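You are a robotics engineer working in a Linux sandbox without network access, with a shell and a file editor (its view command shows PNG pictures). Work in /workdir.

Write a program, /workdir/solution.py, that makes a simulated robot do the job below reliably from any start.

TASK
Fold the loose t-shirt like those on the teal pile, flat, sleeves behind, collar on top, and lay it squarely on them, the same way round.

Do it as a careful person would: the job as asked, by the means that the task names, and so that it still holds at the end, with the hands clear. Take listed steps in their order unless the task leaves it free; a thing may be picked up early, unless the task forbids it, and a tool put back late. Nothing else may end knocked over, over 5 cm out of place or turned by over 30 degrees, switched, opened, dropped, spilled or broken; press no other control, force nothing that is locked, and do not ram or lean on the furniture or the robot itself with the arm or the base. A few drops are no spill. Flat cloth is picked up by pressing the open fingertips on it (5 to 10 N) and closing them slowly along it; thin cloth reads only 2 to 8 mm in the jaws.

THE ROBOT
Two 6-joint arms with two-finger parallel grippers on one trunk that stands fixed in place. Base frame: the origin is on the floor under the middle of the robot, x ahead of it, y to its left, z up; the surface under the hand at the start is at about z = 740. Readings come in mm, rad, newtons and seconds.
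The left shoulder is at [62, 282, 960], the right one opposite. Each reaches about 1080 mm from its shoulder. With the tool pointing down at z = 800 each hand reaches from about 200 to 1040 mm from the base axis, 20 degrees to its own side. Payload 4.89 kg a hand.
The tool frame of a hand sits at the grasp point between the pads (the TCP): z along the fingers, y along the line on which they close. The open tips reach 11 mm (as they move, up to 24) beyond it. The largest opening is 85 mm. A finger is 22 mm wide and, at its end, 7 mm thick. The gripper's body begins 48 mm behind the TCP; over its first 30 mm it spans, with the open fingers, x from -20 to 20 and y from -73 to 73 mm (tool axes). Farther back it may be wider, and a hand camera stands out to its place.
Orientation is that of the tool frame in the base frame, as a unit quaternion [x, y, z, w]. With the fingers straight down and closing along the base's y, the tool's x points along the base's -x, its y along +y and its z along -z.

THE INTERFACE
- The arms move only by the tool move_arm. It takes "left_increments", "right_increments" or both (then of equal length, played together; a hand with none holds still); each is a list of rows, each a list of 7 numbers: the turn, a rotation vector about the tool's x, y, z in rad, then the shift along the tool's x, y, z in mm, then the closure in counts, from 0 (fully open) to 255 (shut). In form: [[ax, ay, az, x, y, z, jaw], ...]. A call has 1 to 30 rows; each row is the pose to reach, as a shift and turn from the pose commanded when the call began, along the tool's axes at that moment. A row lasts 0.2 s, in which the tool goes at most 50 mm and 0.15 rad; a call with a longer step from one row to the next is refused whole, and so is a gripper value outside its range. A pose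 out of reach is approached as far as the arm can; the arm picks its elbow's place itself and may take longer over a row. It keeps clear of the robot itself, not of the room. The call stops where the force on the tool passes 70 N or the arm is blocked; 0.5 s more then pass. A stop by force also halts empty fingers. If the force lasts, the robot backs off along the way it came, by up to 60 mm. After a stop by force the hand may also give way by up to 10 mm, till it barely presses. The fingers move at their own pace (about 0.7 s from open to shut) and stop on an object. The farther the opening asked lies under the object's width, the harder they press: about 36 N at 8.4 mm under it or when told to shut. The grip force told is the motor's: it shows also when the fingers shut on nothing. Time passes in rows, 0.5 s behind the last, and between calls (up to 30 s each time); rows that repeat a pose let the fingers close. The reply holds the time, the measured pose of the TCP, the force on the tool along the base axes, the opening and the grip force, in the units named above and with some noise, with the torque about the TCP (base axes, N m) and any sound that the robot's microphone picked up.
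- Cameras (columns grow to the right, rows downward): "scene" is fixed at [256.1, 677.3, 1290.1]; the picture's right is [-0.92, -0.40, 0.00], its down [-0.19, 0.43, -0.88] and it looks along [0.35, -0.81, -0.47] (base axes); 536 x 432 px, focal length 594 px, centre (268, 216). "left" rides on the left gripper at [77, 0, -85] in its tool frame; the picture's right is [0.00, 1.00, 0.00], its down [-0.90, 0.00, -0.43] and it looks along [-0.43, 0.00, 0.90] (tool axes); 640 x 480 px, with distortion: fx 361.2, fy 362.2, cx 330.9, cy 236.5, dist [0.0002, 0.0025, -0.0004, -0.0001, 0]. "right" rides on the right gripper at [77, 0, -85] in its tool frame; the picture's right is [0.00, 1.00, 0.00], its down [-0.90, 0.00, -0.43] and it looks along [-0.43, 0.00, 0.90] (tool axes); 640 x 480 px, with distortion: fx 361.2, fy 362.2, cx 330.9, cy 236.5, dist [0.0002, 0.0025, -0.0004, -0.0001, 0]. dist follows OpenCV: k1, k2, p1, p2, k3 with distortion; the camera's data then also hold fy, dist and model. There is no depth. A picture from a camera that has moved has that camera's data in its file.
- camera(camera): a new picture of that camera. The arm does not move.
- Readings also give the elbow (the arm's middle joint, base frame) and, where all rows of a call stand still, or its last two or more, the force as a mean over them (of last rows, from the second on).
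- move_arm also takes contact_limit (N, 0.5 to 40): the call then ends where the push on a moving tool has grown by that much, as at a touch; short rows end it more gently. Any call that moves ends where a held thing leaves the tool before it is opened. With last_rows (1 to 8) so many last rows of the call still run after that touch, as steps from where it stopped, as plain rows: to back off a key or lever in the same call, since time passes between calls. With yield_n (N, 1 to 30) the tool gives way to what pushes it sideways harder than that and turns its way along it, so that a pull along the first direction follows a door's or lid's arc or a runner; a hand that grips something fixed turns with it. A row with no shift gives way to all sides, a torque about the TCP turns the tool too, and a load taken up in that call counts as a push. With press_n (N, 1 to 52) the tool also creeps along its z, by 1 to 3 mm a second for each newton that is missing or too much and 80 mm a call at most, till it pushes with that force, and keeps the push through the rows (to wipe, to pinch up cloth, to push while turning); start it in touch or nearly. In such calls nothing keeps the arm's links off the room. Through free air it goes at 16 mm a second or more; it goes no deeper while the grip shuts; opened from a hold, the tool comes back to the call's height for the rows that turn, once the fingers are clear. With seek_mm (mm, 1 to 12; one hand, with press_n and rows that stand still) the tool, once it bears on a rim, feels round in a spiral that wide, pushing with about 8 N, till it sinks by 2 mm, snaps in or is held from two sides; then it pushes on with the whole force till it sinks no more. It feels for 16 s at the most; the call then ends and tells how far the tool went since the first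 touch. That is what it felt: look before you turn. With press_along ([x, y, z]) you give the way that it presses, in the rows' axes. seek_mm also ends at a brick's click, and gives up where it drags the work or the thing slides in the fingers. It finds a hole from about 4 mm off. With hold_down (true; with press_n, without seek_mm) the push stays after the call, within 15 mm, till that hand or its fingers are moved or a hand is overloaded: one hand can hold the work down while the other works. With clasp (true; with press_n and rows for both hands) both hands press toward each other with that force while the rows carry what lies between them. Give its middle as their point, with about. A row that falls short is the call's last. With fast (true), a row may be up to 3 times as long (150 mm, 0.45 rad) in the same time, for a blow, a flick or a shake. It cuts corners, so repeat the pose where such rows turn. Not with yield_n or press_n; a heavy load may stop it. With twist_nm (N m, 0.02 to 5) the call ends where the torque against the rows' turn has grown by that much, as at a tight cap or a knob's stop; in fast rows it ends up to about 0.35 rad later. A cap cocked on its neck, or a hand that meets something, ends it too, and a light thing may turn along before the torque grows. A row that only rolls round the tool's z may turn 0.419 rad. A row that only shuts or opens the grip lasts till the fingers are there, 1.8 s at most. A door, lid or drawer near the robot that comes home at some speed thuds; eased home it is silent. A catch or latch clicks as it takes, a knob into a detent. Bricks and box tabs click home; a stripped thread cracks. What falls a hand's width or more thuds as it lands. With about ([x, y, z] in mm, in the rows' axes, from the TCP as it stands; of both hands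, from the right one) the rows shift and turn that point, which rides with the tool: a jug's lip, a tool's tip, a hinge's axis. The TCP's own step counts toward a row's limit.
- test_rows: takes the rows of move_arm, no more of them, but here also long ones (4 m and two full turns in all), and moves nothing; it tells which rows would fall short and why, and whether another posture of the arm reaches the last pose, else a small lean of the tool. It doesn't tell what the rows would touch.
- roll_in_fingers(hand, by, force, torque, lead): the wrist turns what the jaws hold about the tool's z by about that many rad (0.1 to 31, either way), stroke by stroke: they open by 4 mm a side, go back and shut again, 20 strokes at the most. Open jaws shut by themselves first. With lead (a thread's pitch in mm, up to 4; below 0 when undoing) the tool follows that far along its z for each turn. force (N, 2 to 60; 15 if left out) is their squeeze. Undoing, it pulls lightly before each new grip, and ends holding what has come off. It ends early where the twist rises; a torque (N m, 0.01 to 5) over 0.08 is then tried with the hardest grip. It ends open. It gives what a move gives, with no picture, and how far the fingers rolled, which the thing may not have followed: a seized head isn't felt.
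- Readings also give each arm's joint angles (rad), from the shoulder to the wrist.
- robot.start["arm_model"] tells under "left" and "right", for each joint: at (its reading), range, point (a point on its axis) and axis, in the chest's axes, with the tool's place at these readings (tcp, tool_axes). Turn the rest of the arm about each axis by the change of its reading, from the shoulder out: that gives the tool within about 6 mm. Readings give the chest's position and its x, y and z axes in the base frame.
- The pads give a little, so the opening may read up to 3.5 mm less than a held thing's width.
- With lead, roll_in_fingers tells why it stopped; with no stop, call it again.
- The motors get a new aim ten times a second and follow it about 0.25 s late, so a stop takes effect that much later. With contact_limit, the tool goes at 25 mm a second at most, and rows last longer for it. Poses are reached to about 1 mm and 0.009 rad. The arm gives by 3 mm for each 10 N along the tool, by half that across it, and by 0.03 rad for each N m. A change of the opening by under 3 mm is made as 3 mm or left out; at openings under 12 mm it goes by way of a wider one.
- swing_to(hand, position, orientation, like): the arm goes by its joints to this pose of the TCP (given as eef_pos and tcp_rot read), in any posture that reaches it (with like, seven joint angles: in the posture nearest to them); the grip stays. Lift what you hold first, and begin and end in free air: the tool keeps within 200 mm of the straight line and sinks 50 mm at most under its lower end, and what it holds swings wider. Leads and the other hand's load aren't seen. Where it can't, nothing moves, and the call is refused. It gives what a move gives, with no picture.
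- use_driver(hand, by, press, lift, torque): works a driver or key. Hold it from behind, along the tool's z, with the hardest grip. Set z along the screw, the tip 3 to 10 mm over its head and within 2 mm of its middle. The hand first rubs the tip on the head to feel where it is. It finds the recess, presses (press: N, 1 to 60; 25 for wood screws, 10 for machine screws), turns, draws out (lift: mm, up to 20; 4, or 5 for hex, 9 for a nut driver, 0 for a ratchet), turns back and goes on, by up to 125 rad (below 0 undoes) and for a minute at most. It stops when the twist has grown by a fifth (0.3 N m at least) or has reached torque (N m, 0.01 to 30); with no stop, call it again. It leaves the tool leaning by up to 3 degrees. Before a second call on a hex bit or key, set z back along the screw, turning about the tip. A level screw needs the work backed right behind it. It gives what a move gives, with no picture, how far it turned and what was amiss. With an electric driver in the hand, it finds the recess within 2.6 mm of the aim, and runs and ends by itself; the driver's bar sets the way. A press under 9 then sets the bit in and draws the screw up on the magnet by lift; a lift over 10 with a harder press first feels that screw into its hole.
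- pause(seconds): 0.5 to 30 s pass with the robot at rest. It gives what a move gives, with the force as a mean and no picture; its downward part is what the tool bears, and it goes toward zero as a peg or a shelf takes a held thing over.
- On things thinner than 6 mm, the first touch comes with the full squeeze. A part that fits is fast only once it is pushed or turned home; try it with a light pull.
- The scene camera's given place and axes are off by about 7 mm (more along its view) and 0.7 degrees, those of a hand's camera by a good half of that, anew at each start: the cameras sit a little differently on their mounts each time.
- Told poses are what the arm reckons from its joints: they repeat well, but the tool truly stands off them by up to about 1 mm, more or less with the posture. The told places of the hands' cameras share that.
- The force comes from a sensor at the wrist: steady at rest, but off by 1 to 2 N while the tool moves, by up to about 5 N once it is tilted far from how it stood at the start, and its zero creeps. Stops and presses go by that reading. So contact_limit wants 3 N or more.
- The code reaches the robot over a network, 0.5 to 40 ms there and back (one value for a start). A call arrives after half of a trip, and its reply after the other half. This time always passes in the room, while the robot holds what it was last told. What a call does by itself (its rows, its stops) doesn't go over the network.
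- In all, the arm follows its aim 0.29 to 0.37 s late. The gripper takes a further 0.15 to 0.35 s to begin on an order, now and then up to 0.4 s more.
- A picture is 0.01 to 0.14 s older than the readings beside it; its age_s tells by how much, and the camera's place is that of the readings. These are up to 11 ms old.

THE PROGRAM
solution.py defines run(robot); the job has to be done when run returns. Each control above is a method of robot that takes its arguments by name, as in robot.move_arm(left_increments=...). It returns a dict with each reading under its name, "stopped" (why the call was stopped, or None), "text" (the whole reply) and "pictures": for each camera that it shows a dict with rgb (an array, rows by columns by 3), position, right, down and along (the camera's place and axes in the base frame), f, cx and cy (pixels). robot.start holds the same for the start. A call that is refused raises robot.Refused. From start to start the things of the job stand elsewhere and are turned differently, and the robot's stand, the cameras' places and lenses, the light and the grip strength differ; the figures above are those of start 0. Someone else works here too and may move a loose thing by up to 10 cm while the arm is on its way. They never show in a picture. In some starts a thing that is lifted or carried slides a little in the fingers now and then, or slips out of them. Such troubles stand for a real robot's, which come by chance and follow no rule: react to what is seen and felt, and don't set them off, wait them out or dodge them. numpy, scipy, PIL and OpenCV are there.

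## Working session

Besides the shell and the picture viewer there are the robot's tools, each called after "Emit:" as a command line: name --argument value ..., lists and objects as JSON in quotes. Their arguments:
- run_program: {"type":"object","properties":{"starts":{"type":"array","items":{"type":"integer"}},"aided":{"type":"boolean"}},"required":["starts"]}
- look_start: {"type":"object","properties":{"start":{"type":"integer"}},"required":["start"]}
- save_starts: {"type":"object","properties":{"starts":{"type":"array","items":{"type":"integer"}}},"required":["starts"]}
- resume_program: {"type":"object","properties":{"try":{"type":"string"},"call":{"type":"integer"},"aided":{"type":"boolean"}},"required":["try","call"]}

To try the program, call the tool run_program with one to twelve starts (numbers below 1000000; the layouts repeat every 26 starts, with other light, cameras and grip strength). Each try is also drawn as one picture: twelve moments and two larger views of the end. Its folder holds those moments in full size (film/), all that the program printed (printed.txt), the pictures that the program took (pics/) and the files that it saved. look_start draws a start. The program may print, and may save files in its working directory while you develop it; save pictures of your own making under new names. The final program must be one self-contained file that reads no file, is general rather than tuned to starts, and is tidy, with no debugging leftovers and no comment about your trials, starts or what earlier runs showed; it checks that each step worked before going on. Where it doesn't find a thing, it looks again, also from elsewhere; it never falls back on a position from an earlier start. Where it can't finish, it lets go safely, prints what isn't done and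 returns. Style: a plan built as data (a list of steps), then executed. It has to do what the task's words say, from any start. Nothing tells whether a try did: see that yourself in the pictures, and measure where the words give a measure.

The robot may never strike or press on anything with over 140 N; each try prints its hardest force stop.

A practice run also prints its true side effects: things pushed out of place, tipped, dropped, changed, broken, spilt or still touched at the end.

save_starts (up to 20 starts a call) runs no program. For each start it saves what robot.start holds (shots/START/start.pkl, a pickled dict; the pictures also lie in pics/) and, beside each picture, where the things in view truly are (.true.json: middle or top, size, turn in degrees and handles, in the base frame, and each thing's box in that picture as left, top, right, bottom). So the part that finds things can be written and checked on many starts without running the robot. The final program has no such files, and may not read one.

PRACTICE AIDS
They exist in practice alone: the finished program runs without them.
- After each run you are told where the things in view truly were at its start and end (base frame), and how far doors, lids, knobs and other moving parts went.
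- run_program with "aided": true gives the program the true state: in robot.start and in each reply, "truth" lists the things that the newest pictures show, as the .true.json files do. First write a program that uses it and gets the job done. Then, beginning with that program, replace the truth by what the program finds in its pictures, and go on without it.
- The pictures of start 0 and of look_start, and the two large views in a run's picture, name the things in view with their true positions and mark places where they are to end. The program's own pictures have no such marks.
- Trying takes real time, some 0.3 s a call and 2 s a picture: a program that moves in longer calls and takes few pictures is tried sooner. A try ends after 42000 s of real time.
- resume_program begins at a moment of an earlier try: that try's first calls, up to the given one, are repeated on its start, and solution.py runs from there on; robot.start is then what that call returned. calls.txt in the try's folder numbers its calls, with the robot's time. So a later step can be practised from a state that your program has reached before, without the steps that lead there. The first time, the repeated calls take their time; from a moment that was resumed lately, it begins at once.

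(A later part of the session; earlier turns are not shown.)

```bash
cd /workdir; cat dev/v2.py; cat dev/brief.py dev/tops.py dev/tile.py; ls runs | tail -40
```

```text
exec(open('/workdir/dev/lib0.py').read(),globals())
import builtins
LOG=open('log.txt','a')
def print(*a,**k): builtins.print(*a,file=LOG,flush=True)
def unit(a): return np.array([np.cos(np.radians(a)),np.sin(np.radians(a))])
class Fr(Frame):
    def __init__(s,o,yaw): s.o=np.array(o[:2],float); s.yaw=yaw; s.d=unit(yaw); s.n=unit(yaw+90)
def inc(b,h,L):
    Ri=b.R[h].inv(); return [[*map(float,(Ri*R).as_rotvec()),*map(float,Ri.apply(np.array(p)-b.p[h])),float(j)] for p,R,j in L]
def heading(h,R):
    """yaw on the branch that the wrist can hold"""
    y=R.apply([0,1,0]); a=np.degrees(np.arctan2(-y[0],y[1]))
    return (a+240)%360-240 if h=='left' else (a+120)%360-120
def via(b,h,p,R,j):
    a0,a1=heading(h,b.R[h]),heading(h,R)
    return [((b.p[h]+np.array(p))/2,ori((a0+a1)/2),j),(np.array(p,float),R,j)]
def fits(b,paths):
    r=b.r.test_rows(**{h+'_increments':inc(b,h,L) for h,L in paths.items()})
    ok='short' not in r['text']
    if not ok: print('  no:',r['text'][:150].replace('\n',' '))
    return ok
_rows=Bot.rows
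def rows(s,paths,**kw):
    r=_rows(s,paths,**kw)
    for h in paths:
        e=np.linalg.norm(np.array(r[h+'_eef_pos'])-s.p[h])
        if e>7: print('SHORT',h,round(e)); s.sync(paths)
    return r
Bot.rows=rows
def W(j): return 85*(1-j/255)
def travel(b,**g):
    b.go(**{h:[(p,R,W(j)) for p,R,j in via(b,h,p_,R_,b.j[h] if w is None else jaw(w))] for h,(p_,R_,w) in g.items()},step=49,astep=.148)
def teal(rgb):
    f=cv2.GaussianBlur(rgb.astype(np.float32),(0,0),.8); return ((f[...,1]-f[...,0])/(f.sum(-1)+25)>.075).astype(np.uint8)
def look(b,S,name,u=250,half=(290,200),hand='left',v=0,z=748,other=True,hgt=330):
    sg=1 if hand=='left' else -1; o='right' if hand=='left' else 'left'
    g={hand:(S(u,v+sg*70,hgt),ori(S.yaw-sg*90),85)}
    if other: g[o]=([480,-sg*400,960],ori(sg*90),None)
    travel(b,**g)
    p=b.pic(hand); im=ortho(p,S(u,v),S.yaw,half,z); cv2.imwrite(name+'.png',grid(im,half)); tr(b,S,name)
    m=teal(im); n,lab=cv2.connectedComponents(m); k=np.bincount(lab[half[0]-80:half[0]+80,half[1]-60:half[1]+60].ravel())[1:].argmax()+1
    r,c=np.nonzero(lab==k); return np.c_[u+half[0]-r,v+half[1]-c].astype(float)
def ext(P,axis,at,sign,wid=8):
    q=P[np.abs(P[:,1-axis]-at)<wid]; return sign*np.max(sign*q[:,axis])
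def grab(b,g,press=6,thick=3,n=5):
    b.go(**{h:([p[0],p[1],740+tip(w)+thick+2],R,w) for h,(p,q,R,w) in g.items()},step=35)
    b.go(**{h:(None,None,None) for h in g},n=3,kw=dict(press_n=press)); b.show('press')
    b.go(**{h:([q[0],q[1],b.p[h][2]],None,0) for h,(p,q,R,w) in g.items()},n=n,hold=1,kw=dict(press_n=press)); b.show('shut')
def fold(b,S,options,line,zend=20,knock=0,hk=.75,N=12,wo=30,press=6,thick=3,zup=70):
    """options: list of (grips,tilt); grips: hand -> (edge uv, normal, w, tool yaw, inset, end offset uv, yaw share)"""
    P0,n=map(np.array,line); n3=S(*n)-S(0,0); ax=np.cross(n3,[0,0,1])
    for grips,tilt in options:
        g={};paths={};outs={};test={}
        for h,(e,ang,w,yaw,ins,off,ys) in grips.items():
            m=unit(ang); o=np.array(e)-m*ins; i=o-m*(w-2); dy=ys*wrap(2*(np.degrees(np.arctan2(n[1],n[0]))-ang))
            g[h]=(S(*(o-m*w/2)),S(*i),ori(S.yaw+yaw),w); l=(i-P0)@n; paths[h]=[]
            for k in np.arange(1,N+1)/N:
                a=np.pi*k; R=Rot.from_rotvec(ax*np.radians(tilt)*k)*ori(S.yaw+yaw+dy*k)
                uv=i+n*(l*np.cos(a)-l)+np.array(off)*k; paths[h].append((tcp(S(*uv,2+hk*l*np.sin(a)+(zend-2)*k),R),R,255))
            m2=S(*(m-2*(m@n)*n))-S(0,0); p=paths[h][-1][0]; up=np.array([0,0,1.])
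            if knock: outs[h]=[p+m2*knock/2+up*(4+wo/2*np.sin(np.radians(tilt))),p+m2*knock+up*(8+wo/2*np.sin(np.radians(tilt))),p+m2*knock+up*60]
            else: outs[h]=[p-R.apply([0,0,20])+5*up,p-R.apply([0,0,40])+10*up,p-R.apply([0,0,40])+40*up]
            test[h]=via(b,h,g[h][0]+[0,0,zup+24],g[h][2],170)+[(g[h][0]+[0,0,24],g[h][2],170)]+paths[h][2::3]+[(q,R,170) for q in outs[h][1:]]
        if fits(b,test): break
    print('fold tilt',tilt,{h:x[0] for h,x in grips.items()})
    travel(b,**{h:(p+[0,0,zup+24],R,w) for h,(p,q,R,w) in g.items()})
    b.pic('left');b.pic('right')
    grab(b,g,press,thick)
    b.rows(paths); b.show('over')
    b.go(**{h:(None,None,wo) for h in g})
    b.go(**{h:[(q,None,None) for q in outs[h]] for h in g},step=25)
def side(b,S,sg,kind,w,tilt,knock,second):
    (e,ang,off,ys)={'C':((333,248),116,(6,18),.8),'T':((398,250),60,(0,6),1)}[kind]
    hs,hh=('left','right') if sg>0 else ('right','left')
    def G(hs,hh): return {hs:((e[0],sg*e[1]),sg*ang,w,sg*(ang-90),7,(off[0],sg*off[1]),ys),hh:((22,sg*182),sg*90,30,180,7,(0,sg*6),1)}
    opts=[(G(*a),t) for t in ([tilt,tilt*.7,tilt*.4,0] if tilt else [0]) for a in((hs,hh),(hh,hs))]
    fold(b,S,opts,((0,sg*103),(0,sg)),knock=knock,zend=26 if second else 20)
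def half(b,S,P,w=32,tilt=30,knock=35):
    vl,vr=ext(P,1,440,1),ext(P,1,440,-1); u0=ext(P,0,0,-1); g={}
    for h,v,yaw in(('left',vl-24,-90),('right',vr+24,90)): g[h]=((ext(P,0,v,1,2),v),0,w,yaw,8,(0,0),1)
    un=ext(P,0,(vl+vr)/2,1,3); print('strip',vl,vr,u0,un,[ext(P,1,u,s) for u in(20,240) for s in(1,-1)],g)
    fold(b,S,[(g,t) for t in ([tilt,tilt*.7,tilt*.4,0] if tilt else [0])],(((u0+un)/2-2,0),(1,0)),zend=28,knock=knock,N=18,hk=.7,thick=8)
def transfer(b,S,P,T,mode,w=40,ins=-2,lean0=0):
    vl,vr=ext(P,1,190,1),ext(P,1,190,-1); vm=(vl+vr)/2; ua,ub=ext(P,0,vm+60,1),ext(P,0,vm-60,1); uc=ext(P,0,vm,1); u0=ext(P,0,vm,-1)
    yaw=S.yaw-np.degrees(np.arctan2(ua-ub,120)); print('packet',vl,vr,ua,uc,ub,u0,yaw-S.yaw)
    K=Fr(S(uc,vm),yaw); R0=ori(yaw+90); g={'right':(K(-ins-w/2,0),K(-ins-w+5,0),R0,w)}
    travel(b,left=([450,430,1000],ori(-90),None),right=(g['right'][0]+[0,0,110],R0,w)); b.pic('right')
    grab(b,g,7,10,6); b.pic('right'); b.pic('scene')
    top=41; d=ins+w-5; ue=-122+d-12   # end of the grip, pile frame
    i=K(-d,0); Rend=ori(T.yaw-90); ax=np.r_[T.n,0]
    for lean in(lean0,-8,-15,-22,-30):
        if lean>lean0: continue
        Rl=lambda k:Rot.from_rotvec(-ax*np.radians(lean)*k)*Rend
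        if mode=='hang':
            H=290
            A=[(K(-d+10,0,70),R0),(K(-d+10,0,160),R0),(K(-d+10,0,H),R0)]
            q=T(150,0,H); Bp=[(A[-1][0]+(q-A[-1][0])*k,ori(yaw+90+(T.yaw-yaw-180)*k)) for k in(.25,.5,.75,1)]
            C=[(T(150,0,top+200),Rend),(T(60,0,top+175),Rl(.2)),(T(-20,0,top+115),Rl(.6)),(T(ue+15,0,top+55),Rl(1)),(T(ue,0,top+24),Rl(1))]
        else:
            H={'low':105,'mid':170}[mode]
            A=[(K(-d+20,0,H*.6),R0),(K(-d+50,0,H),R0)]
            p0=A[-1][0];p3=T(170,0,H);p1=p0+np.r_[K.d,0]*170;p2=p3+np.r_[T.d,0]*170
            Bp=[((1-k)**3*p0+3*k*(1-k)**2*p1+3*k*k*(1-k)*p2+k**3*p3,ori(yaw+90+(T.yaw-yaw-180)*k)) for k in np.arange(1,9)/8]
            C=[(T(60,0,min(H,150)),Rl(.3)),(T(-20,0,min(H,120)),Rl(.6)),(T(ue+15,0,top+45),Rl(1)),(T(ue,0,top+24),Rl(1))]
        A,Bp,C=[[(tcp(p,R),R,0) for p,R in L] for L in(A,Bp,C)]
        pe,Re,_=C[-1]; O=[pe+np.r_[T.d,0]*-12+[0,0,14],pe+np.r_[T.d,0]*-12+[0,0,70]]
        if fits(b,{'right':[(p,R,255) for p,R,_ in A+Bp+C]+[(o,Re,170) for o in O]}): break
    print('transfer',mode,'lean',lean)
    b.go(right=A,step=28); b.show('lift'); b.pic('scene'); b.pic('left')
    b.go(right=Bp,step=35,hold=2); b.show('carry'); b.pic('scene'); b.pic('right'); tr(b,T,'carry')
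    b.go(right=C,step=22); b.show('laid'); b.pic('scene'); b.pic('right'); tr(b,T,'laid')
    b.go(right=(None,None,36)); b.go(right=[(o,None,None) for o in O],step=25)
    b.go(right=(T(0,0,200),Rend,None))
    travel(b,right=(T(30,0,260),ori(T.yaw,22),85)); p=b.pic('right'); b.pic('scene'); tr(b,T,'end')
    cv2.imwrite('end.png',grid(ortho(p,T(0,0),T.yaw,(180,200),795),(180,200))); print([t for t in b.last['truth'] if 'folded' in t['name']])
def pile(b):
    t=max((t for t in b.last['truth'] if 'folded' in t['name']),key=lambda t:t['centre'][2]); return Fr(t['centre'],t['yaw']+90)
import sys,re,glob
run=sys.argv[1]
for d in sorted(glob.glob(f'/workdir/runs/{run}_start*'),key=lambda x:int(x.split('start')[1])):
    out=[]; L=open(d+'/log.txt').read().split('\n'); prev=''
    for l in L:
        w=' '.join(f'{a}{b}/{float(c):.0f}' for a,b,c in re.findall(r'([LR])\[[^\]]*\] Fz\S+ w(\S+) g(\S+)',l))
        if l.startswith('variant'): out.append(l[8:].replace(', ',','))
        elif l.startswith(('fold','lay','check','smooth')): out.append('\n   '+l.split(' t=')[0][5:16]+':')
        elif 'NOT ARRIVED' in l: out.append('!NA('+w+')')
        elif l.startswith('   move') : out.append('>'+w if not prev.startswith('   move') or not L[L.index(l)+1].startswith('   move') else '')
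        elif l.startswith('   no:'): out.append('x')
        elif 'TRUE own' in l and len(out)>1: out.append('top'+re.search(r'top (\d+)',l).group(1))
        elif 'mismatch' in l and float(l.split()[1])>.08: out.append('mm'+l.split()[1])
        elif l.startswith('   #'): out.append(l[4:])
        prev=l
    print(d.split('start')[1],re.sub(' +',' ',' '.join(out)).replace('\n ',' ||' if len(sys.argv)<3 else '\n   '))
import sys,cv2,numpy as np
cols=int(sys.argv[1]); sc=float(sys.argv[2]); ims=[]
for f in sys.argv[3:]:
    im=cv2.imread(f); im=cv2.resize(im,None,fx=sc,fy=sc,interpolation=cv2.INTER_AREA); cv2.putText(im,'/'.join(f.split('/')[-2:])[:-4],(3,im.shape[0]-6),0,.45,(0,0,255),1); ims.append(im)
H=max(i.shape[0] for i in ims);W=max(i.shape[1] for i in ims)
ims=[cv2.copyMakeBorder(i,0,H-i.shape[0],0,W-i.shape[1],0) for i in ims]
while len(ims)%cols: ims.append(np.zeros_like(ims[0]))
cv2.imwrite('/workdir/dev/t.png',np.vstack([np.hstack(ims[i:i+cols]) for i in range(0,len(ims),cols)]))
import sys,cv2,numpy as np
# tile.py out cols width files...
out,cols,w=sys.argv[1],int(sys.argv[2]),int(sys.argv[3]); ims=[]
for f in sys.argv[4:]:
    im=cv2.imread(f); im=cv2.resize(im,(w,w*3//4),interpolation=cv2.INTER_AREA); cv2.putText(im,f.split('/')[-1][:-4],(3,14),0,.45,(0,0,255),1); ims.append(im)
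while len(ims)%cols: ims.append(np.zeros_like(ims[0]))
cv2.imwrite(out,np.vstack([np.hstack(ims[i:i+cols]) for i in range(0,len(ims),cols)]))
006_start38
006_start64
006_start90
007_start0
007_start1
007_start10
007_start11
007_start2
007_start3
007_start4
007_start5
007_start6
007_start7
007_start8
007_start9
008_start0
009_start12
009_start13
009_start14
009_start15
009_start16
009_start17
009_start18
009_start19
009_start20
009_start21
009_start22
009_start23
010_start0
010_start1
010_start10
010_start11
010_start2
010_start3
010_start4
010_start5
010_start6
010_start7
010_start8
010_start9
```

```bash
cd /workdir; cat dev/mock.py; cat dev/kin.py; cat runs/010_start9/log.txt 2>/dev/null | cut -c1-260
```

```text
"""crude stand-in for the robot: catches coding errors only"""
import sys,json,glob,pickle,numpy as np,cv2,time
sys.path.insert(0,'/workdir/dev'); import kin
from scipy.spatial.transform import Rotation as Rot
def truth(s):
    T={}
    for f in glob.glob(f'/workdir/shots/{s%26}/pics/*.true.json'):
        for t in json.load(open(f))['things']: T[t['name'],t['centre'][2]>760]=t
    return T['teal t-shirt',False],T.get(('folded teal t-shirt',True))
def un(a): return np.array([np.cos(np.radians(a)),np.sin(np.radians(a))])
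HALF=np.array([[0,182],[295,182],[280,220],[384,285],[456,160],[498,52],[488,32],[484,0]],float)
class Mock:
    class Refused(Exception): pass
    def __init__(s,n,fail=()):
        s.st=pickle.load(open(f'/workdir/shots/{n%26}/start.pkl','rb')); s.t=0; s.fail=set(fail); s.npinch=0
        s.p={h:np.array(s.st[h+'_eef_pos']) for h in('left','right')}; s.R={h:Rot.from_quat(s.st[h+'_tcp_rot']) for h in s.p}; s.w={h:85. for h in s.p}
        s.q={h:kin.ARM[h].ik(s.p[h],s.R[h])[0] for h in s.p}; s.held={}; s.notes=[]
        t,pl=truth(n); c=np.array(t['own_corners'])[:,:2]; o=(c[0]+c[1])/2; d=np.array(t['neck'][:2])-o; d/=np.linalg.norm(d)
        m=np.zeros((600,600),np.uint8); cv2.fillPoly(m,[np.int32(np.vstack([HALF[:-1]*[1,-1],HALF[::-1]])+[0,300])],1); v,u=np.nonzero(m)
        s.uv=np.c_[u,v-300.]; s.pts=o+np.outer(u,d)+np.outer(v-300,[-d[1],d[0]]); s.h=2; s.front=False
        s.pile=(np.array(pl['centre'][:2]),pl['yaw']+90)
        s.start=s.read(); s.start['pictures']={h:s.camera(h)['pictures'][h] for h in s.p}
    def read(s,F=0):
        r={'stopped':None,'text':'','time_s':s.t}
        for h in s.p: r.update({h+'_eef_pos':s.p[h].round(1).tolist(),h+'_tcp_rot':s.R[h].as_quat().tolist(),h+'_gripper_width':max(s.w[h],3.2 if h in s.held else 0),h+'_contact_force':[0,0,F],h+'_finger_force':0})
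        return r
    def camera(s,camera):
        h=camera if camera in s.p else 'left'; R=s.R[h]; pos=s.p[h]+R.apply([77,0,-85]); A=R.apply([[0,1,0],[-.9027,0,-.4304],[-.4304,0,.9027]])
        y,x=np.mgrid[:480,:640]; rays=np.stack([(x-320)/360,(y-240)/360,1+0*x],-1)@A
        at=lambda z:pos[:2]+rays[...,:2]*((z-pos[2])/np.minimum(rays[...,2],-.01))[...,None]
        im=np.zeros((480,640,3),np.uint8)+np.uint8([180,170,150]); c,a=s.pile
        for z in(745,760,770,778):
            q=(at(z)-c)@np.array([un(a),un(a+90)]).T; k=(abs(q)<[118,103]).all(-1) if z<775 else (abs(q)<[112,98]).all(-1); im[k]=[40,110,105]
        im[((q[...,0]+30)/12)**2+(q[...,1]/55)**2<1]=220; im[(abs(q[...,0]+75)<8)&(abs(q[...,1])<60)]=200
        for sel,col in((slice(None),[40,110,105]),((abs(s.uv[:,0]-335)<12)&(abs(s.uv[:,1])<55)&s.front,220)):
            g=np.zeros((800,1000),np.uint8); i=np.int32(np.round((s.pts[sel]+[0,1000])/2)); g[i[:,0],i[:,1]]=1
            xy=(at(740+s.h)+[0,1000])/2; im[cv2.remap(g,np.float32(xy[...,1]),np.float32(xy[...,0]),cv2.INTER_NEAREST)>0]=col
        for yy in(-1,1):
            P=np.array([[xx,yy*(s.w[h]/2+d),zz] for xx in(-11,11) for d,zz in((0,24-13*(s.w[h]/85)**2),(7,24-13*(s.w[h]/85)**2),(0,-40),(35,-50))])-[77,0,-85]
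            P=P@np.array([[0,1,0],[-.9027,0,-.4304],[-.4304,0,.9027]]).T; cv2.fillConvexPoly(im,cv2.convexHull(np.int32(P[:,:2]/P[:,2:]*360+[320,240])),(25,25,25))
        return {**s.read(),'pictures':{camera:dict(rgb=im,position=pos.tolist(),right=A[0].tolist(),down=A[1].tolist(),along=A[2].tolist(),f=360,cx=320,cy=240)}}
    def poses(s,h,rows): return [(s.p[h]+s.R[h].apply(r[3:6]),s.R[h]*Rot.from_rotvec(r[:3]),85*(1-r[6]/255)) for r in rows]
    def check(s,inc,sub):
        q=dict(s.q); P={}
        for h,rows in inc.items():
            a=np.vstack([np.zeros(7),rows]); P[h]=s.poses(h,[a[i]+(a[i+1]-a[i])*k/sub for i in range(len(rows)) for k in range(1,sub+1)])
        for i in range(len(P[h])):
            for h in P:
                q[h],e=kin.ARM[h].ik(*P[h][i][:2],q[h])
                if e>2: return q,f'{h} short row {i//sub} reach {e:.0f}'
            if i%2==0:
                g=kin.gap(q['left'],q['right'])
                if g[0]<0: return q,f'short row {i//sub} arms {g}'
        return q,'every row is in reach'
    def test_rows(s,**k):
        inc={h:k[h+'_increments'] for h in s.p if h+'_increments' in k}
        if any(len(r)>30 for r in inc.values()): s.notes.append('test too long'); raise s.Refused('too many rows')
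        return {'text':s.check(inc,2)[1]}
    def pause(s,seconds): s.t+=seconds; return s.read()
    def move_arm(s,press_n=None,**k):
        inc={h:k[h+'_increments'] for h in s.p if h+'_increments' in k}; assert len({len(r) for r in inc.values()})==1
        for h,rows in inc.items():
            a=np.vstack([np.zeros(7),rows]); assert 0<len(rows)<=30 and (a[:,6]>=0).all() and (a[:,6]<=255).all(),a
            assert np.linalg.norm(np.diff(a[:,3:6],axis=0),axis=1).max()<=50,'shift'; R=Rot.from_rotvec(a[:,:3]); assert (R[:-1].inv()*R[1:]).magnitude().max()<=.15,'turn'
        s.q,msg=s.check(inc,1)
        if 'short' in msg: s.notes.append('t%.0f '%s.t+msg)
        s.t+=.2*len(rows)+.5; rel={}
        for h,rows in inc.items():
            w0=s.w[h]; s.p[h],s.R[h],s.w[h]=s.poses(h,rows)[-1]; s.q[h]=kin.ARM[h].ik(s.p[h],s.R[h],s.q[h])[0]; tip=(s.p[h]+s.R[h].apply([0,0,24]))[:2]
            if w0>1 and s.w[h]<1 and press_n:
                s.npinch+=1
                if s.npinch not in s.fail: s.held[h]=(tip,s.R[h])
            if w0<1 and s.w[h]>1 and h in s.held: rel[h]=(*s.held.pop(h),tip,s.R[h])
        if len(rel)==2:
            a,_,b,_=min(rel.values(),key=lambda r:np.linalg.norm(r[0]-r[2])); n=(a-b)/np.linalg.norm(a-b); L=np.linalg.norm(a-b)
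            if L>30:
                d=(s.pts-(a+b)/2)@n+(7 if L<250 else 0); s.pts=s.pts-2*np.maximum(d,0)[:,None]*n; s.front=L>250; s.h=12 if s.front else 5
        elif len(rel)==1:
            a,Ra,b,Rb=[*rel.values()][0]; y=lambda R:np.arctan2(*R.apply([0,1,0])[1::-1]); t=y(Rb)-y(Ra)
            s.pts=(s.pts-a)@np.array([[np.cos(t),np.sin(t)],[-np.sin(t),np.cos(t)]])+b
            if np.linalg.norm(s.pts.mean(0)-s.pile[0])<100: s.h=52
        return s.read(press_n or 0)
if __name__=='__main__':
    import os; os.makedirs('/tmp/m',exist_ok=True); src=open('/workdir/solution.py').read()
    for n in map(int,sys.argv[1].split(',')):
        os.makedirs(f'/tmp/m/000_start{n}',exist_ok=True); os.chdir(f'/tmp/m/000_start{n}'); os.system('rm -f log.txt')
        g={}; exec(compile(src,'solution.py','exec'),g); m=Mock(n,map(int,sys.argv[2:])); g['run'](m); c,a=m.pile; q=(m.pts-c)@np.array([un(a),un(a+90)]).T
        print(n,'t=%.0f'%m.t,q.min(0).round(),q.max(0).round(),m.notes,flush=True)
import pickle,json,numpy as np
from scipy.spatial.transform import Rotation as Rot
ST=pickle.load(open('/workdir/shots/0/start.pkl','rb'))
J=[0,1,3,4,5,6]
def rotm(a,t):
    K=np.array([[0,-a[2],a[1]],[a[2],0,-a[0]],[-a[1],a[0],0]]); return np.eye(3)+np.sin(t)*K+(1-np.cos(t))*K@K
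class Arm:
    def __init__(s,h):
        m=ST['arm_model'][h]; s.at=np.array(m['at'])[J]; s.rng=np.array(m['range'])[J]
        s.pt=np.array(m['point'])[J]+[0,0,960]; s.ax=np.array(m['axis'])[J]; s.ax/=np.linalg.norm(s.ax,axis=1)[:,None]
        s.tcp=np.array(m['tcp'])+[0,0,960]; s.R0=Rot.from_matrix(np.array(m['tool_axes']).T).as_matrix()
    def fk(s,q):
        R=np.eye(3); t=np.zeros(3); P=[];A=[]
        for i in range(6):
            P.append(R@s.pt[i]+t); A.append(R@s.ax[i]); M=rotm(A[-1],q[i]-s.at[i]); R=M@R; t=M@(t-P[-1])+P[-1]
        return R@s.tcp+t,R@s.R0,np.array(P),np.array(A)
    def ik(s,p,R,q=None):
        q=(s.at if q is None else q).copy(); R=R.as_matrix()
        for it in range(80):
            x,M,P,A=s.fk(q); e=np.r_[p-x,200*Rot.from_matrix(R@M.T).as_rotvec()]
            if np.linalg.norm(e)<.3: break
            Jm=np.vstack([np.cross(A,x-P).T,200*A.T]); d=np.linalg.solve(Jm.T@Jm+200*np.eye(6),Jm.T@e)
            q=np.clip(q+d*min(1,.3/np.abs(d).max()),s.rng[:,0],s.rng[:,1])
        return q,np.linalg.norm(e)
    def caps(s,q):
        x,M,P,A=s.fk(q); sh=P[1]; el=P[2]; off=sh-P[0]; z=M[:,2]
        return {'base':(P[0]-[0,0,160],P[0]+[0,0,20],65),'sh':(P[0],sh,62),'upper':(sh,el+off,58),'elbow':(el,el+off,60),'fore':(el,P[3],45),'w1':(P[3],P[4],45),'w2':(P[4],P[5],45),'w3':(P[5]-30*z,x-70*z,45),'cam':(x+M@[77,-15,-95],x+M@[77,15,-95],25),'fing':(x-60*z,x+10*z,20)}
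ARM={h:Arm(h) for h in('left','right')}
def segd(a,b,c,d):
    t=np.linspace(0,1,25)[:,None]; P=a+t*(b-a); u=np.clip((P-c)@(d-c)/max((d-c)@(d-c),1e-9),0,1)[:,None]
    return np.linalg.norm(P-c-u*(d-c),axis=1).min()
def gap(ql,qr):
    A=ARM['left'].caps(ql);B=ARM['right'].caps(qr)
    return min((round(segd(a[0],a[1],b[0],b[1])-a[2]-b[2]),k,l) for k,a in A.items() for l,b in B.items())
def selfgap(h,q):
    A=ARM[h].caps(q)
    return min((round(segd(*A[k][:2],*A[l][:2])-A[k][2]-A[l][2]),k,l) for k in('base','sh','upper') for l in('w1','w2','w3','cam','fing'))
def layout(s):
    return json.load(open(f'/workdir/shots/{s}/pics/000_scene.true.json'))['things']
variant (22, 5) (26, 6) 30 | 24 (32, 8) 0 35 | 25 30 18 (34, 4)
find the shirt t=0.0  
   [366.3 148.5] -11.5 [  0.  181.8 295.1 182.6 279.7 220.7 383.  285.4 454.2 162.3 497.5  51.3 488.4  32.  484.5   0. ]
   TRUE own [[2, -183, 2], [1, 182, 2], [388, 275, 3], [390, -273, 3]] neck [485, 1, 2] top 7.0 box [[2, -183], [390, -273], [388, 275], [1, 182]] open 1.0
   real 29
find the pile t=6.0  
   [ 579.2 -391.7] 4.9 [237.9 211.5  29. ] wall -691.7074163797948
   TRUE own [[-216, 380, 2], [-114, 731, 2], [283, 711, 3], [131, 184, 3]] neck [300, 421, 2] top 7.0 box [[-216, 380], [131, 184], [283, 711], [-114, 731]] open 1.0
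   TRUE pile [0, 1, 31] 0.1
   real 17
fold the left side in t=11.0  
   mismatch 0.00
   mismatch 0.00
   press 3  t=19.1 L[747. 315. 766.] Fz8.3 w22.3 g0.7 R[421. 304. 766.] Fz7.3 w25.9 g0.2 
   press 6  t=21.0 L[751. 307. 767.] Fz6.2 w3.6 g20.7 R[418. 293. 766.] Fz4.3 w2.3 g14.6 
   move 3  t=22.2 L[742. 272. 826.] Fz-1.0 w3.6 g20.6 R[415. 279. 787.] Fz0.0 w2.3 g15.0 
   move 9  t=24.7 L[704.  80. 780.] Fz-0.9 w3.2 g21.1 R[401. 208. 781.] Fz1.9 w2.0 g14.6 
   TRUE own [[3, -181, 2], [2, 70, 16], [364, -38, 18], [391, -269, 2]] neck [484, 7, 2] top 21.0 box [[3, -181], [391, -269], [476, 103], [0, 114]] open 0.83
   sides [-180.2  113.7] [-175.8  115.2] [-177.2  115.2] [-255.3  112.2] [-171.3  104.7] ends [ -1.3 481.8] [  0.2 489.2] [  0.3 480.2] [  1.8 493.8] [  1.7 463.7]
   real 857
fold the right side in t=31.2  
   no: left hand would fall short: row 7, 8, 9 (row 7: joint 6 at its end (1 is at the shoulder); short by 4.0 mm and 0.035 rad; another posture of
   mismatch 0.00
   mismatch 0.05
   press 3  t=37.4 L[ 652. -150.  767.] Fz6.3 w22.0 g0.2 R[355. -14. 765.] Fz7.1 w26.8 g0.1 
   press 6  t=39.3 L[ 658. -143.  767.] Fz6.1 w4.3 g1.9 R[358.  -3. 766.] Fz5.1 w5.6 g2.9 
   move 3  t=41.2 L[ 665. -108.  826.] Fz-0.3 w2.0 g20.5 R[359.  10. 790.] Fz-0.9 w5.6 g2.6 
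   move 9  t=43.7 L[704.  84. 785.] Fz1.8 w2.0 g20.7 R[373.  81. 785.] Fz-0.3 w5.2 g2.5 
   TRUE own [[5, -61, 22], [4, 67, 16], [365, -43, 13], [379, 27, 23]] neck [483, -1, 2] top 26.0 box [[2, -110], [469, -113], [478, 94], [2, 111]] open 0.6
   sides [-90.2 110.8] [-117.2  110.7] [-118.7  110.7] [-117.2  106.2] [-118.8   97.2] ends [  0.3 480.2] [  1.7 493.7] [  1.8 480.2] [  1.7 489.2] [  0.2 463.7]
   real 521
fold the collar end onto the hem t=50.6  
   mismatch 0.00
   mismatch 0.00
   press 3  t=56.0 L[830. 133. 767.] Fz3.4 w32.4 g0.1 R[788. -29. 767.] Fz3.0 w32.8 g0.3 
   press 3  t=57.3 L[830. 133. 767.] Fz5.3 w32.4 g0.9 R[788. -29. 767.] Fz5.5 w32.8 g0.7 
   press 6  t=59.8 L[816. 136. 768.] Fz7.4 w3.6 g4.5 R[775. -27. 768.] Fz5.8 w5.6 g2.3 
   move 3  t=61.7 L[789. 142. 839.] Fz-0.4 w2.9 g2.4 R[749. -22. 836.] Fz0.0 w2.3 g20.8 
   move 15  t=65.4 L[434. 218. 792.] Fz0.1 w2.9 g2.3 R[405.  52. 793.] Fz0.8 w2.3 g21.0 
   real 796
lay the shirt on the pile t=68.6  
   TRUE own [[-234, -60, 18], [-239, 65, 15], [-122, -29, 5], [-118, -67, 14]] neck [-199, -30, 6] top 38.0 box [[-237, -114], [4, -111], [-8, 113], [-242, 112]] open 0.32
   sides [-138.2  113.8] [-123.2  113.7] [-117.2  115.2] ends [-238.   -1.] [-238.     0.5] [-236.5    3.5] [-236.5    3.5] [-235.    2.]
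   mismatch 0.00
   press 3  t=77.2 R[586. 101. 770.] Fz1.7 w34.0 g0.1 
   press 3  t=78.5 R[587. 102. 767.] Fz4.7 w34.4 g0.2 
   press 6  t=80.4 R[573. 103. 768.] Fz6.6 w4.9 g13.3 
   move 23  t=85.7 R[ 913. -362.  788.] Fz0.1 w4.0 g20.7 
   move 14  t=89.3 R[ 754. -440.  823.] Fz0.1 w4.0 g20.7 
   move 8  t=91.8 R[ 630. -389.  816.] Fz1.1 w4.0 g20.8 
   move 5  t=93.6 R[ 495. -399.  813.] Fz5.5 w4.0 g21.6 
   real 1474
check the pile t=97.5  
   TRUE own [[116, 74, 12], [128, -48, 14], [16, 29, 31], [13, 53, 36]] neck [79, 36, 16] top 77.0 box [[-78, 21], [-91, -108], [132, -95], [103, 122]] open 0.24
   TRUE pile [-171, 21, 31] 0.1
   real 13
```

```bash
cd /workdir; nproc; ls runs/009_start12 runs/009_start12/pics | head -60; for s in 12 13 14 15 16 17 18 19 20 21 22 23; do echo $s $(grep -h -m1 -i -E 'variant|^V' runs/009_start$s/log.txt | cut -c1-150) $(grep -h 'transfer' runs/009_start$s/log.txt); done; python3 dev/tops.py 4 0.95 $(for s in 12 13 14 15 16 17 18 19 20 21 22 23; do ls runs/009_start$s/end.png; done)
```

```text
2
runs/009_start12:
calls.txt
end.png
film
film.png
half.png
log.txt
pics
printed.txt
side-1.png
side1.png
solution.py

runs/009_start12/pics:
000_left.json
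000_left.png
000_right.json
000_right.png
000_scene.json
000_scene.png
002_left.json
002_left.png
003_right.json
003_right.png
006_left.json
006_left.png
007_right.json
007_right.png
010_left.json
010_left.png
011_right.json
011_right.png
021_left.json
021_left.png
025_left.json
025_left.png
026_right.json
026_right.png
036_left.json
036_left.png
040_left.json
040_left.png
041_right.json
041_right.png
051_left.json
051_left.png
052_scene.json
052_scene.png
054_right.json
054_right.png
059_right.json
059_right.png
060_scene.json
060_scene.png
063_scene.json
063_scene.png
064_left.json
064_left.png
067_scene.json
067_scene.png
12 variant C 26 35 0 hang 40 -3 transfer hang lean 0
13 variant C 32 35 0 low 40 -3 transfer low lean -30
14 variant C 26 35 35 mid 40 -3 transfer mid lean 0
15 variant C 32 35 35 hang 48 6 transfer hang lean -30
16 variant C 26 0 35 low 48 6 transfer low lean 0
17 variant C 32 0 35 mid 48 6 transfer mid lean -30
18 variant T 26 35 0 hang 40 -3 transfer hang lean -30
19 variant T 32 35 0 low 40 -3 transfer low lean -30
20 variant T 26 35 35 mid 40 -3 transfer mid lean -30
21 variant T 32 35 35 hang 48 6 transfer hang lean -30
22 variant T 26 0 35 low 48 6 transfer low lean 0
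23 variant T 32 0 35 mid 48 6 transfer mid lean -30
```

View /workdir/dev/t.png

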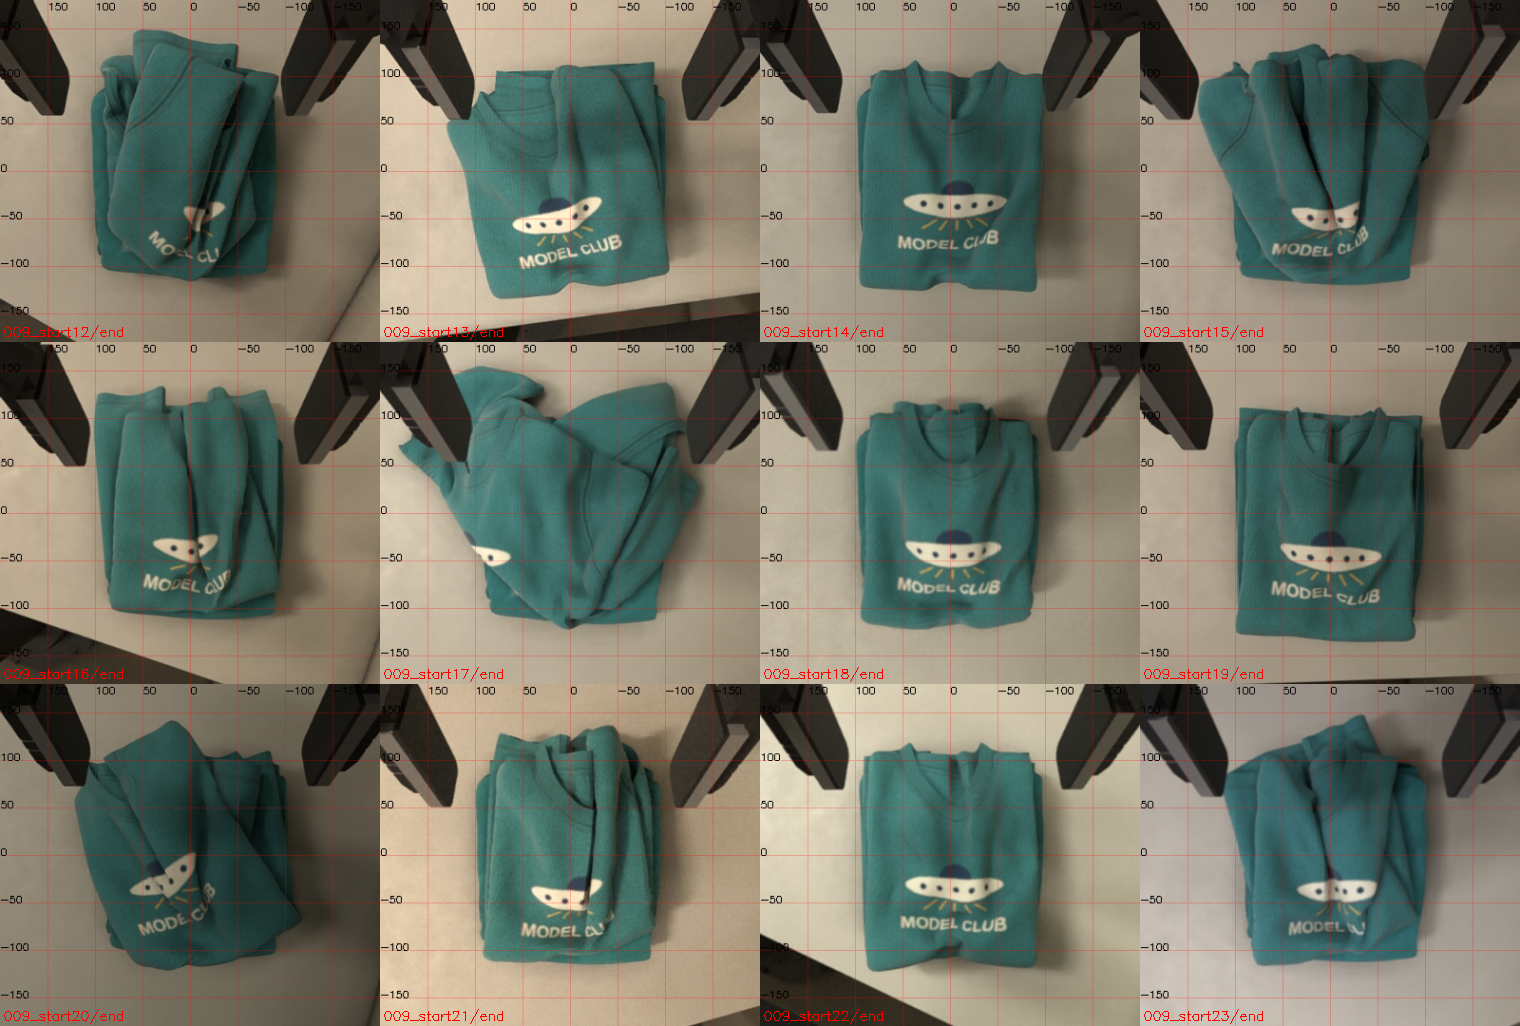

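```bash
cd /workdir; python3 dev/tops.py 4 0.95 $(for s in 14 18 19 22; do ls runs/009_start$s/half.png; done) $(for s in 13 12 20 16; do ls runs/009_start$s/half.png; done); ls runs/009_start14/pics | grep png | tail -12;  ls runs/009_start19/pics | grep png | tail -12
```

```text
055_scene.png
057_right.png
062_right.png
063_scene.png
066_scene.png
067_left.png
070_scene.png
071_right.png
073_scene.png
074_right.png
080_right.png
081_scene.png
053_scene.png
055_right.png
060_right.png
061_scene.png
068_scene.png
069_left.png
072_scene.png
073_right.png
075_scene.png
076_right.png
082_right.png
083_scene.png
```

View /workdir/dev/t.png

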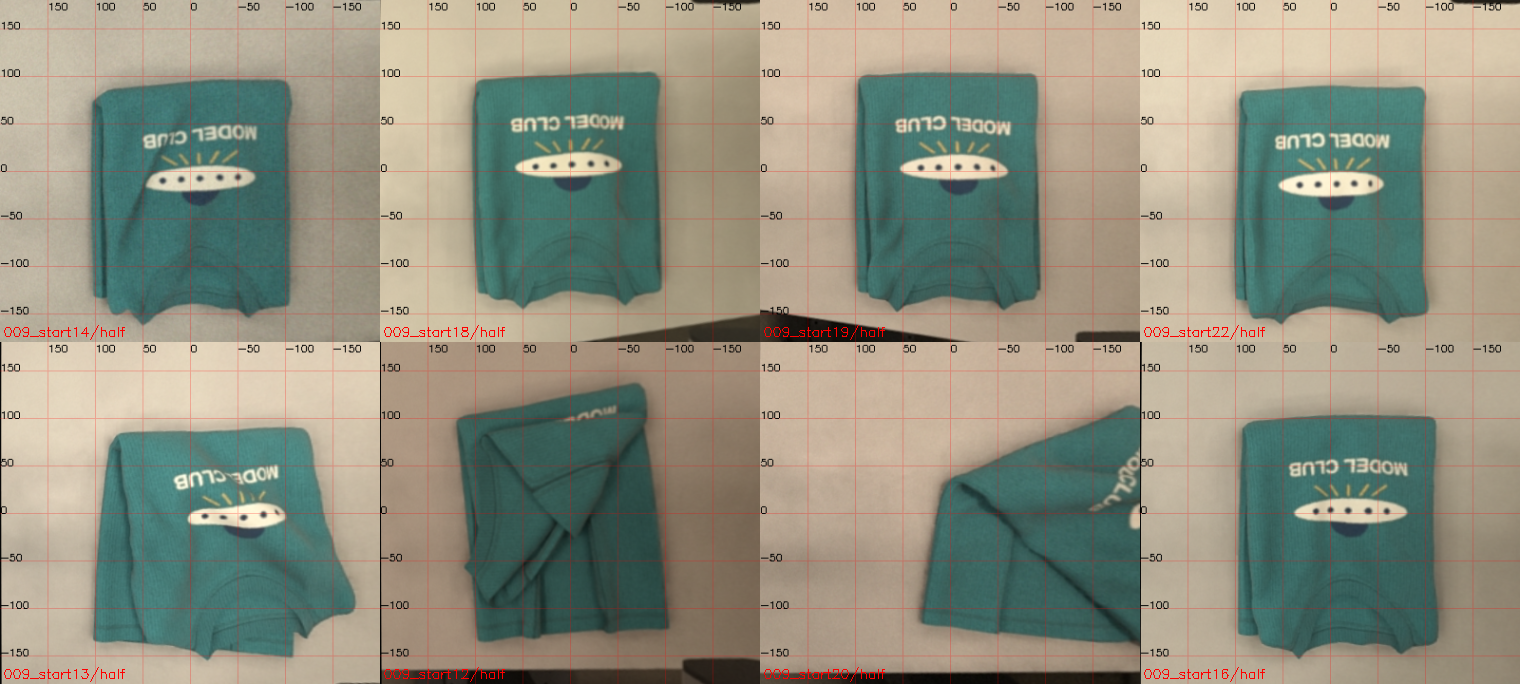

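```bash
cd /workdir; a=runs/009_start14/pics; b=runs/009_start19/pics; python3 dev/tile.py dev/t.png 4 400 $a/063_scene.png $a/066_scene.png $a/067_left.png $a/070_scene.png $a/071_right.png $a/073_scene.png $a/074_right.png $a/081_scene.png $b/061_scene.png $b/068_scene.png $b/069_left.png $b/072_scene.png $b/073_right.png $b/075_scene.png $b/076_right.png $b/083_scene.png; tail -12 runs/009_start19/log.txt | cut -c1-330; tail -5 runs/009_start14/log.txt | cut -c1-330
```

```text
  no: right hand would fall short: row 10, 11, 12, 13, 14, 15, 16 (row 10: joint 6 at its end (1 is at the shoulder); short by 19.0 mm and 1.868 rad; anothe
  no: right hand would fall short: row 10, 11, 12, 13, 14, 15, 16 (row 10: joint 6 at its end (1 is at the shoulder); short by 19.0 mm and 1.868 rad; anothe
  no: right hand would fall short: row 10, 11, 12, 13, 14, 15, 16 (row 10: joint 6 at its end (1 is at the shoulder); short by 19.0 mm and 1.868 rad; anothe
transfer low lean -30
lift t=70.8 L [450.1, 430.2, 998.2] F[-0.1, -0.3, -0.1] w85.2 g0.1 R [534.9, 85.2, 866.0] F[-1.1, 0.4, -0.7] w6.8 g3.8 
carry t=76.7 L [450.1, 430.1, 998.2] F[-0.3, -0.2, 0.1] w85.2 g0.0 R [605.9, -431.4, 867.1] F[-0.4, 1.0, -0.2] w3.6 g38.0 
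carry corners [(286, 97, 15), (312, 56, 15), (195, 31, 34), (186, 53, 26)] neck (306, 86, 6) top 123.0 {'lies_open': 0.2}
laid t=80.2 L [450.1, 430.2, 998.2] F[-0.3, -0.2, 0.1] w85.2 g0.0 R [346.2, -423.3, 824.3] F[1.0, -0.3, 2.0] w3.6 g38.1 
laid corners [(104, 14, 58), (102, -27, 58), (-31, 12, 60), (-13, 33, 59)] neck (86, -2, 51) top 86.0 {'lies_open': 0.23}
end corners [(105, 15, 57), (102, -28, 57), (-29, 12, 62), (-13, 34, 59)] neck (87, -2, 47) top 86.0 {'lies_open': 0.24}
[]
2719.8099040985107
laid t=81.7 L [448.5, 431.5, 995.0] F[0.0, 0.4, 0.2] w85.1 g0.0 R [377.6, -433.0, 827.1] F[0.7, 0.4, 0.0] w5.9 g15.9 
laid corners [(95, 13, 61), (91, -37, 57), (-23, -35, 59), (-59, 30, 65)] neck (101, -11, 58) top 88.0 {'lies_open': 0.24}
end corners [(96, 12, 60), (92, -37, 56), (-22, -35, 60), (-59, 31, 67)] neck (101, -11, 57) top 84.0 {'lies_open': 0.24}
[{'name': 'folded teal t-shirt', 'centre': [476.0, -411.0, 771.0], 'size': [215.0, 244.0, 21.0], 'yaw': -78.0, 'tilt': 0, 'foot_top_z': [761.0, 781.0]}, {'name': 'folded teal t-shirt', 'centre': [487.0, -398.0, 750.0], 'size': [215.0, 244.0, 21.0], 'yaw': -81.0, 'tilt': 0, 'foot_top_z': [738.0, 762.0]}]
2965.7136046886444
```

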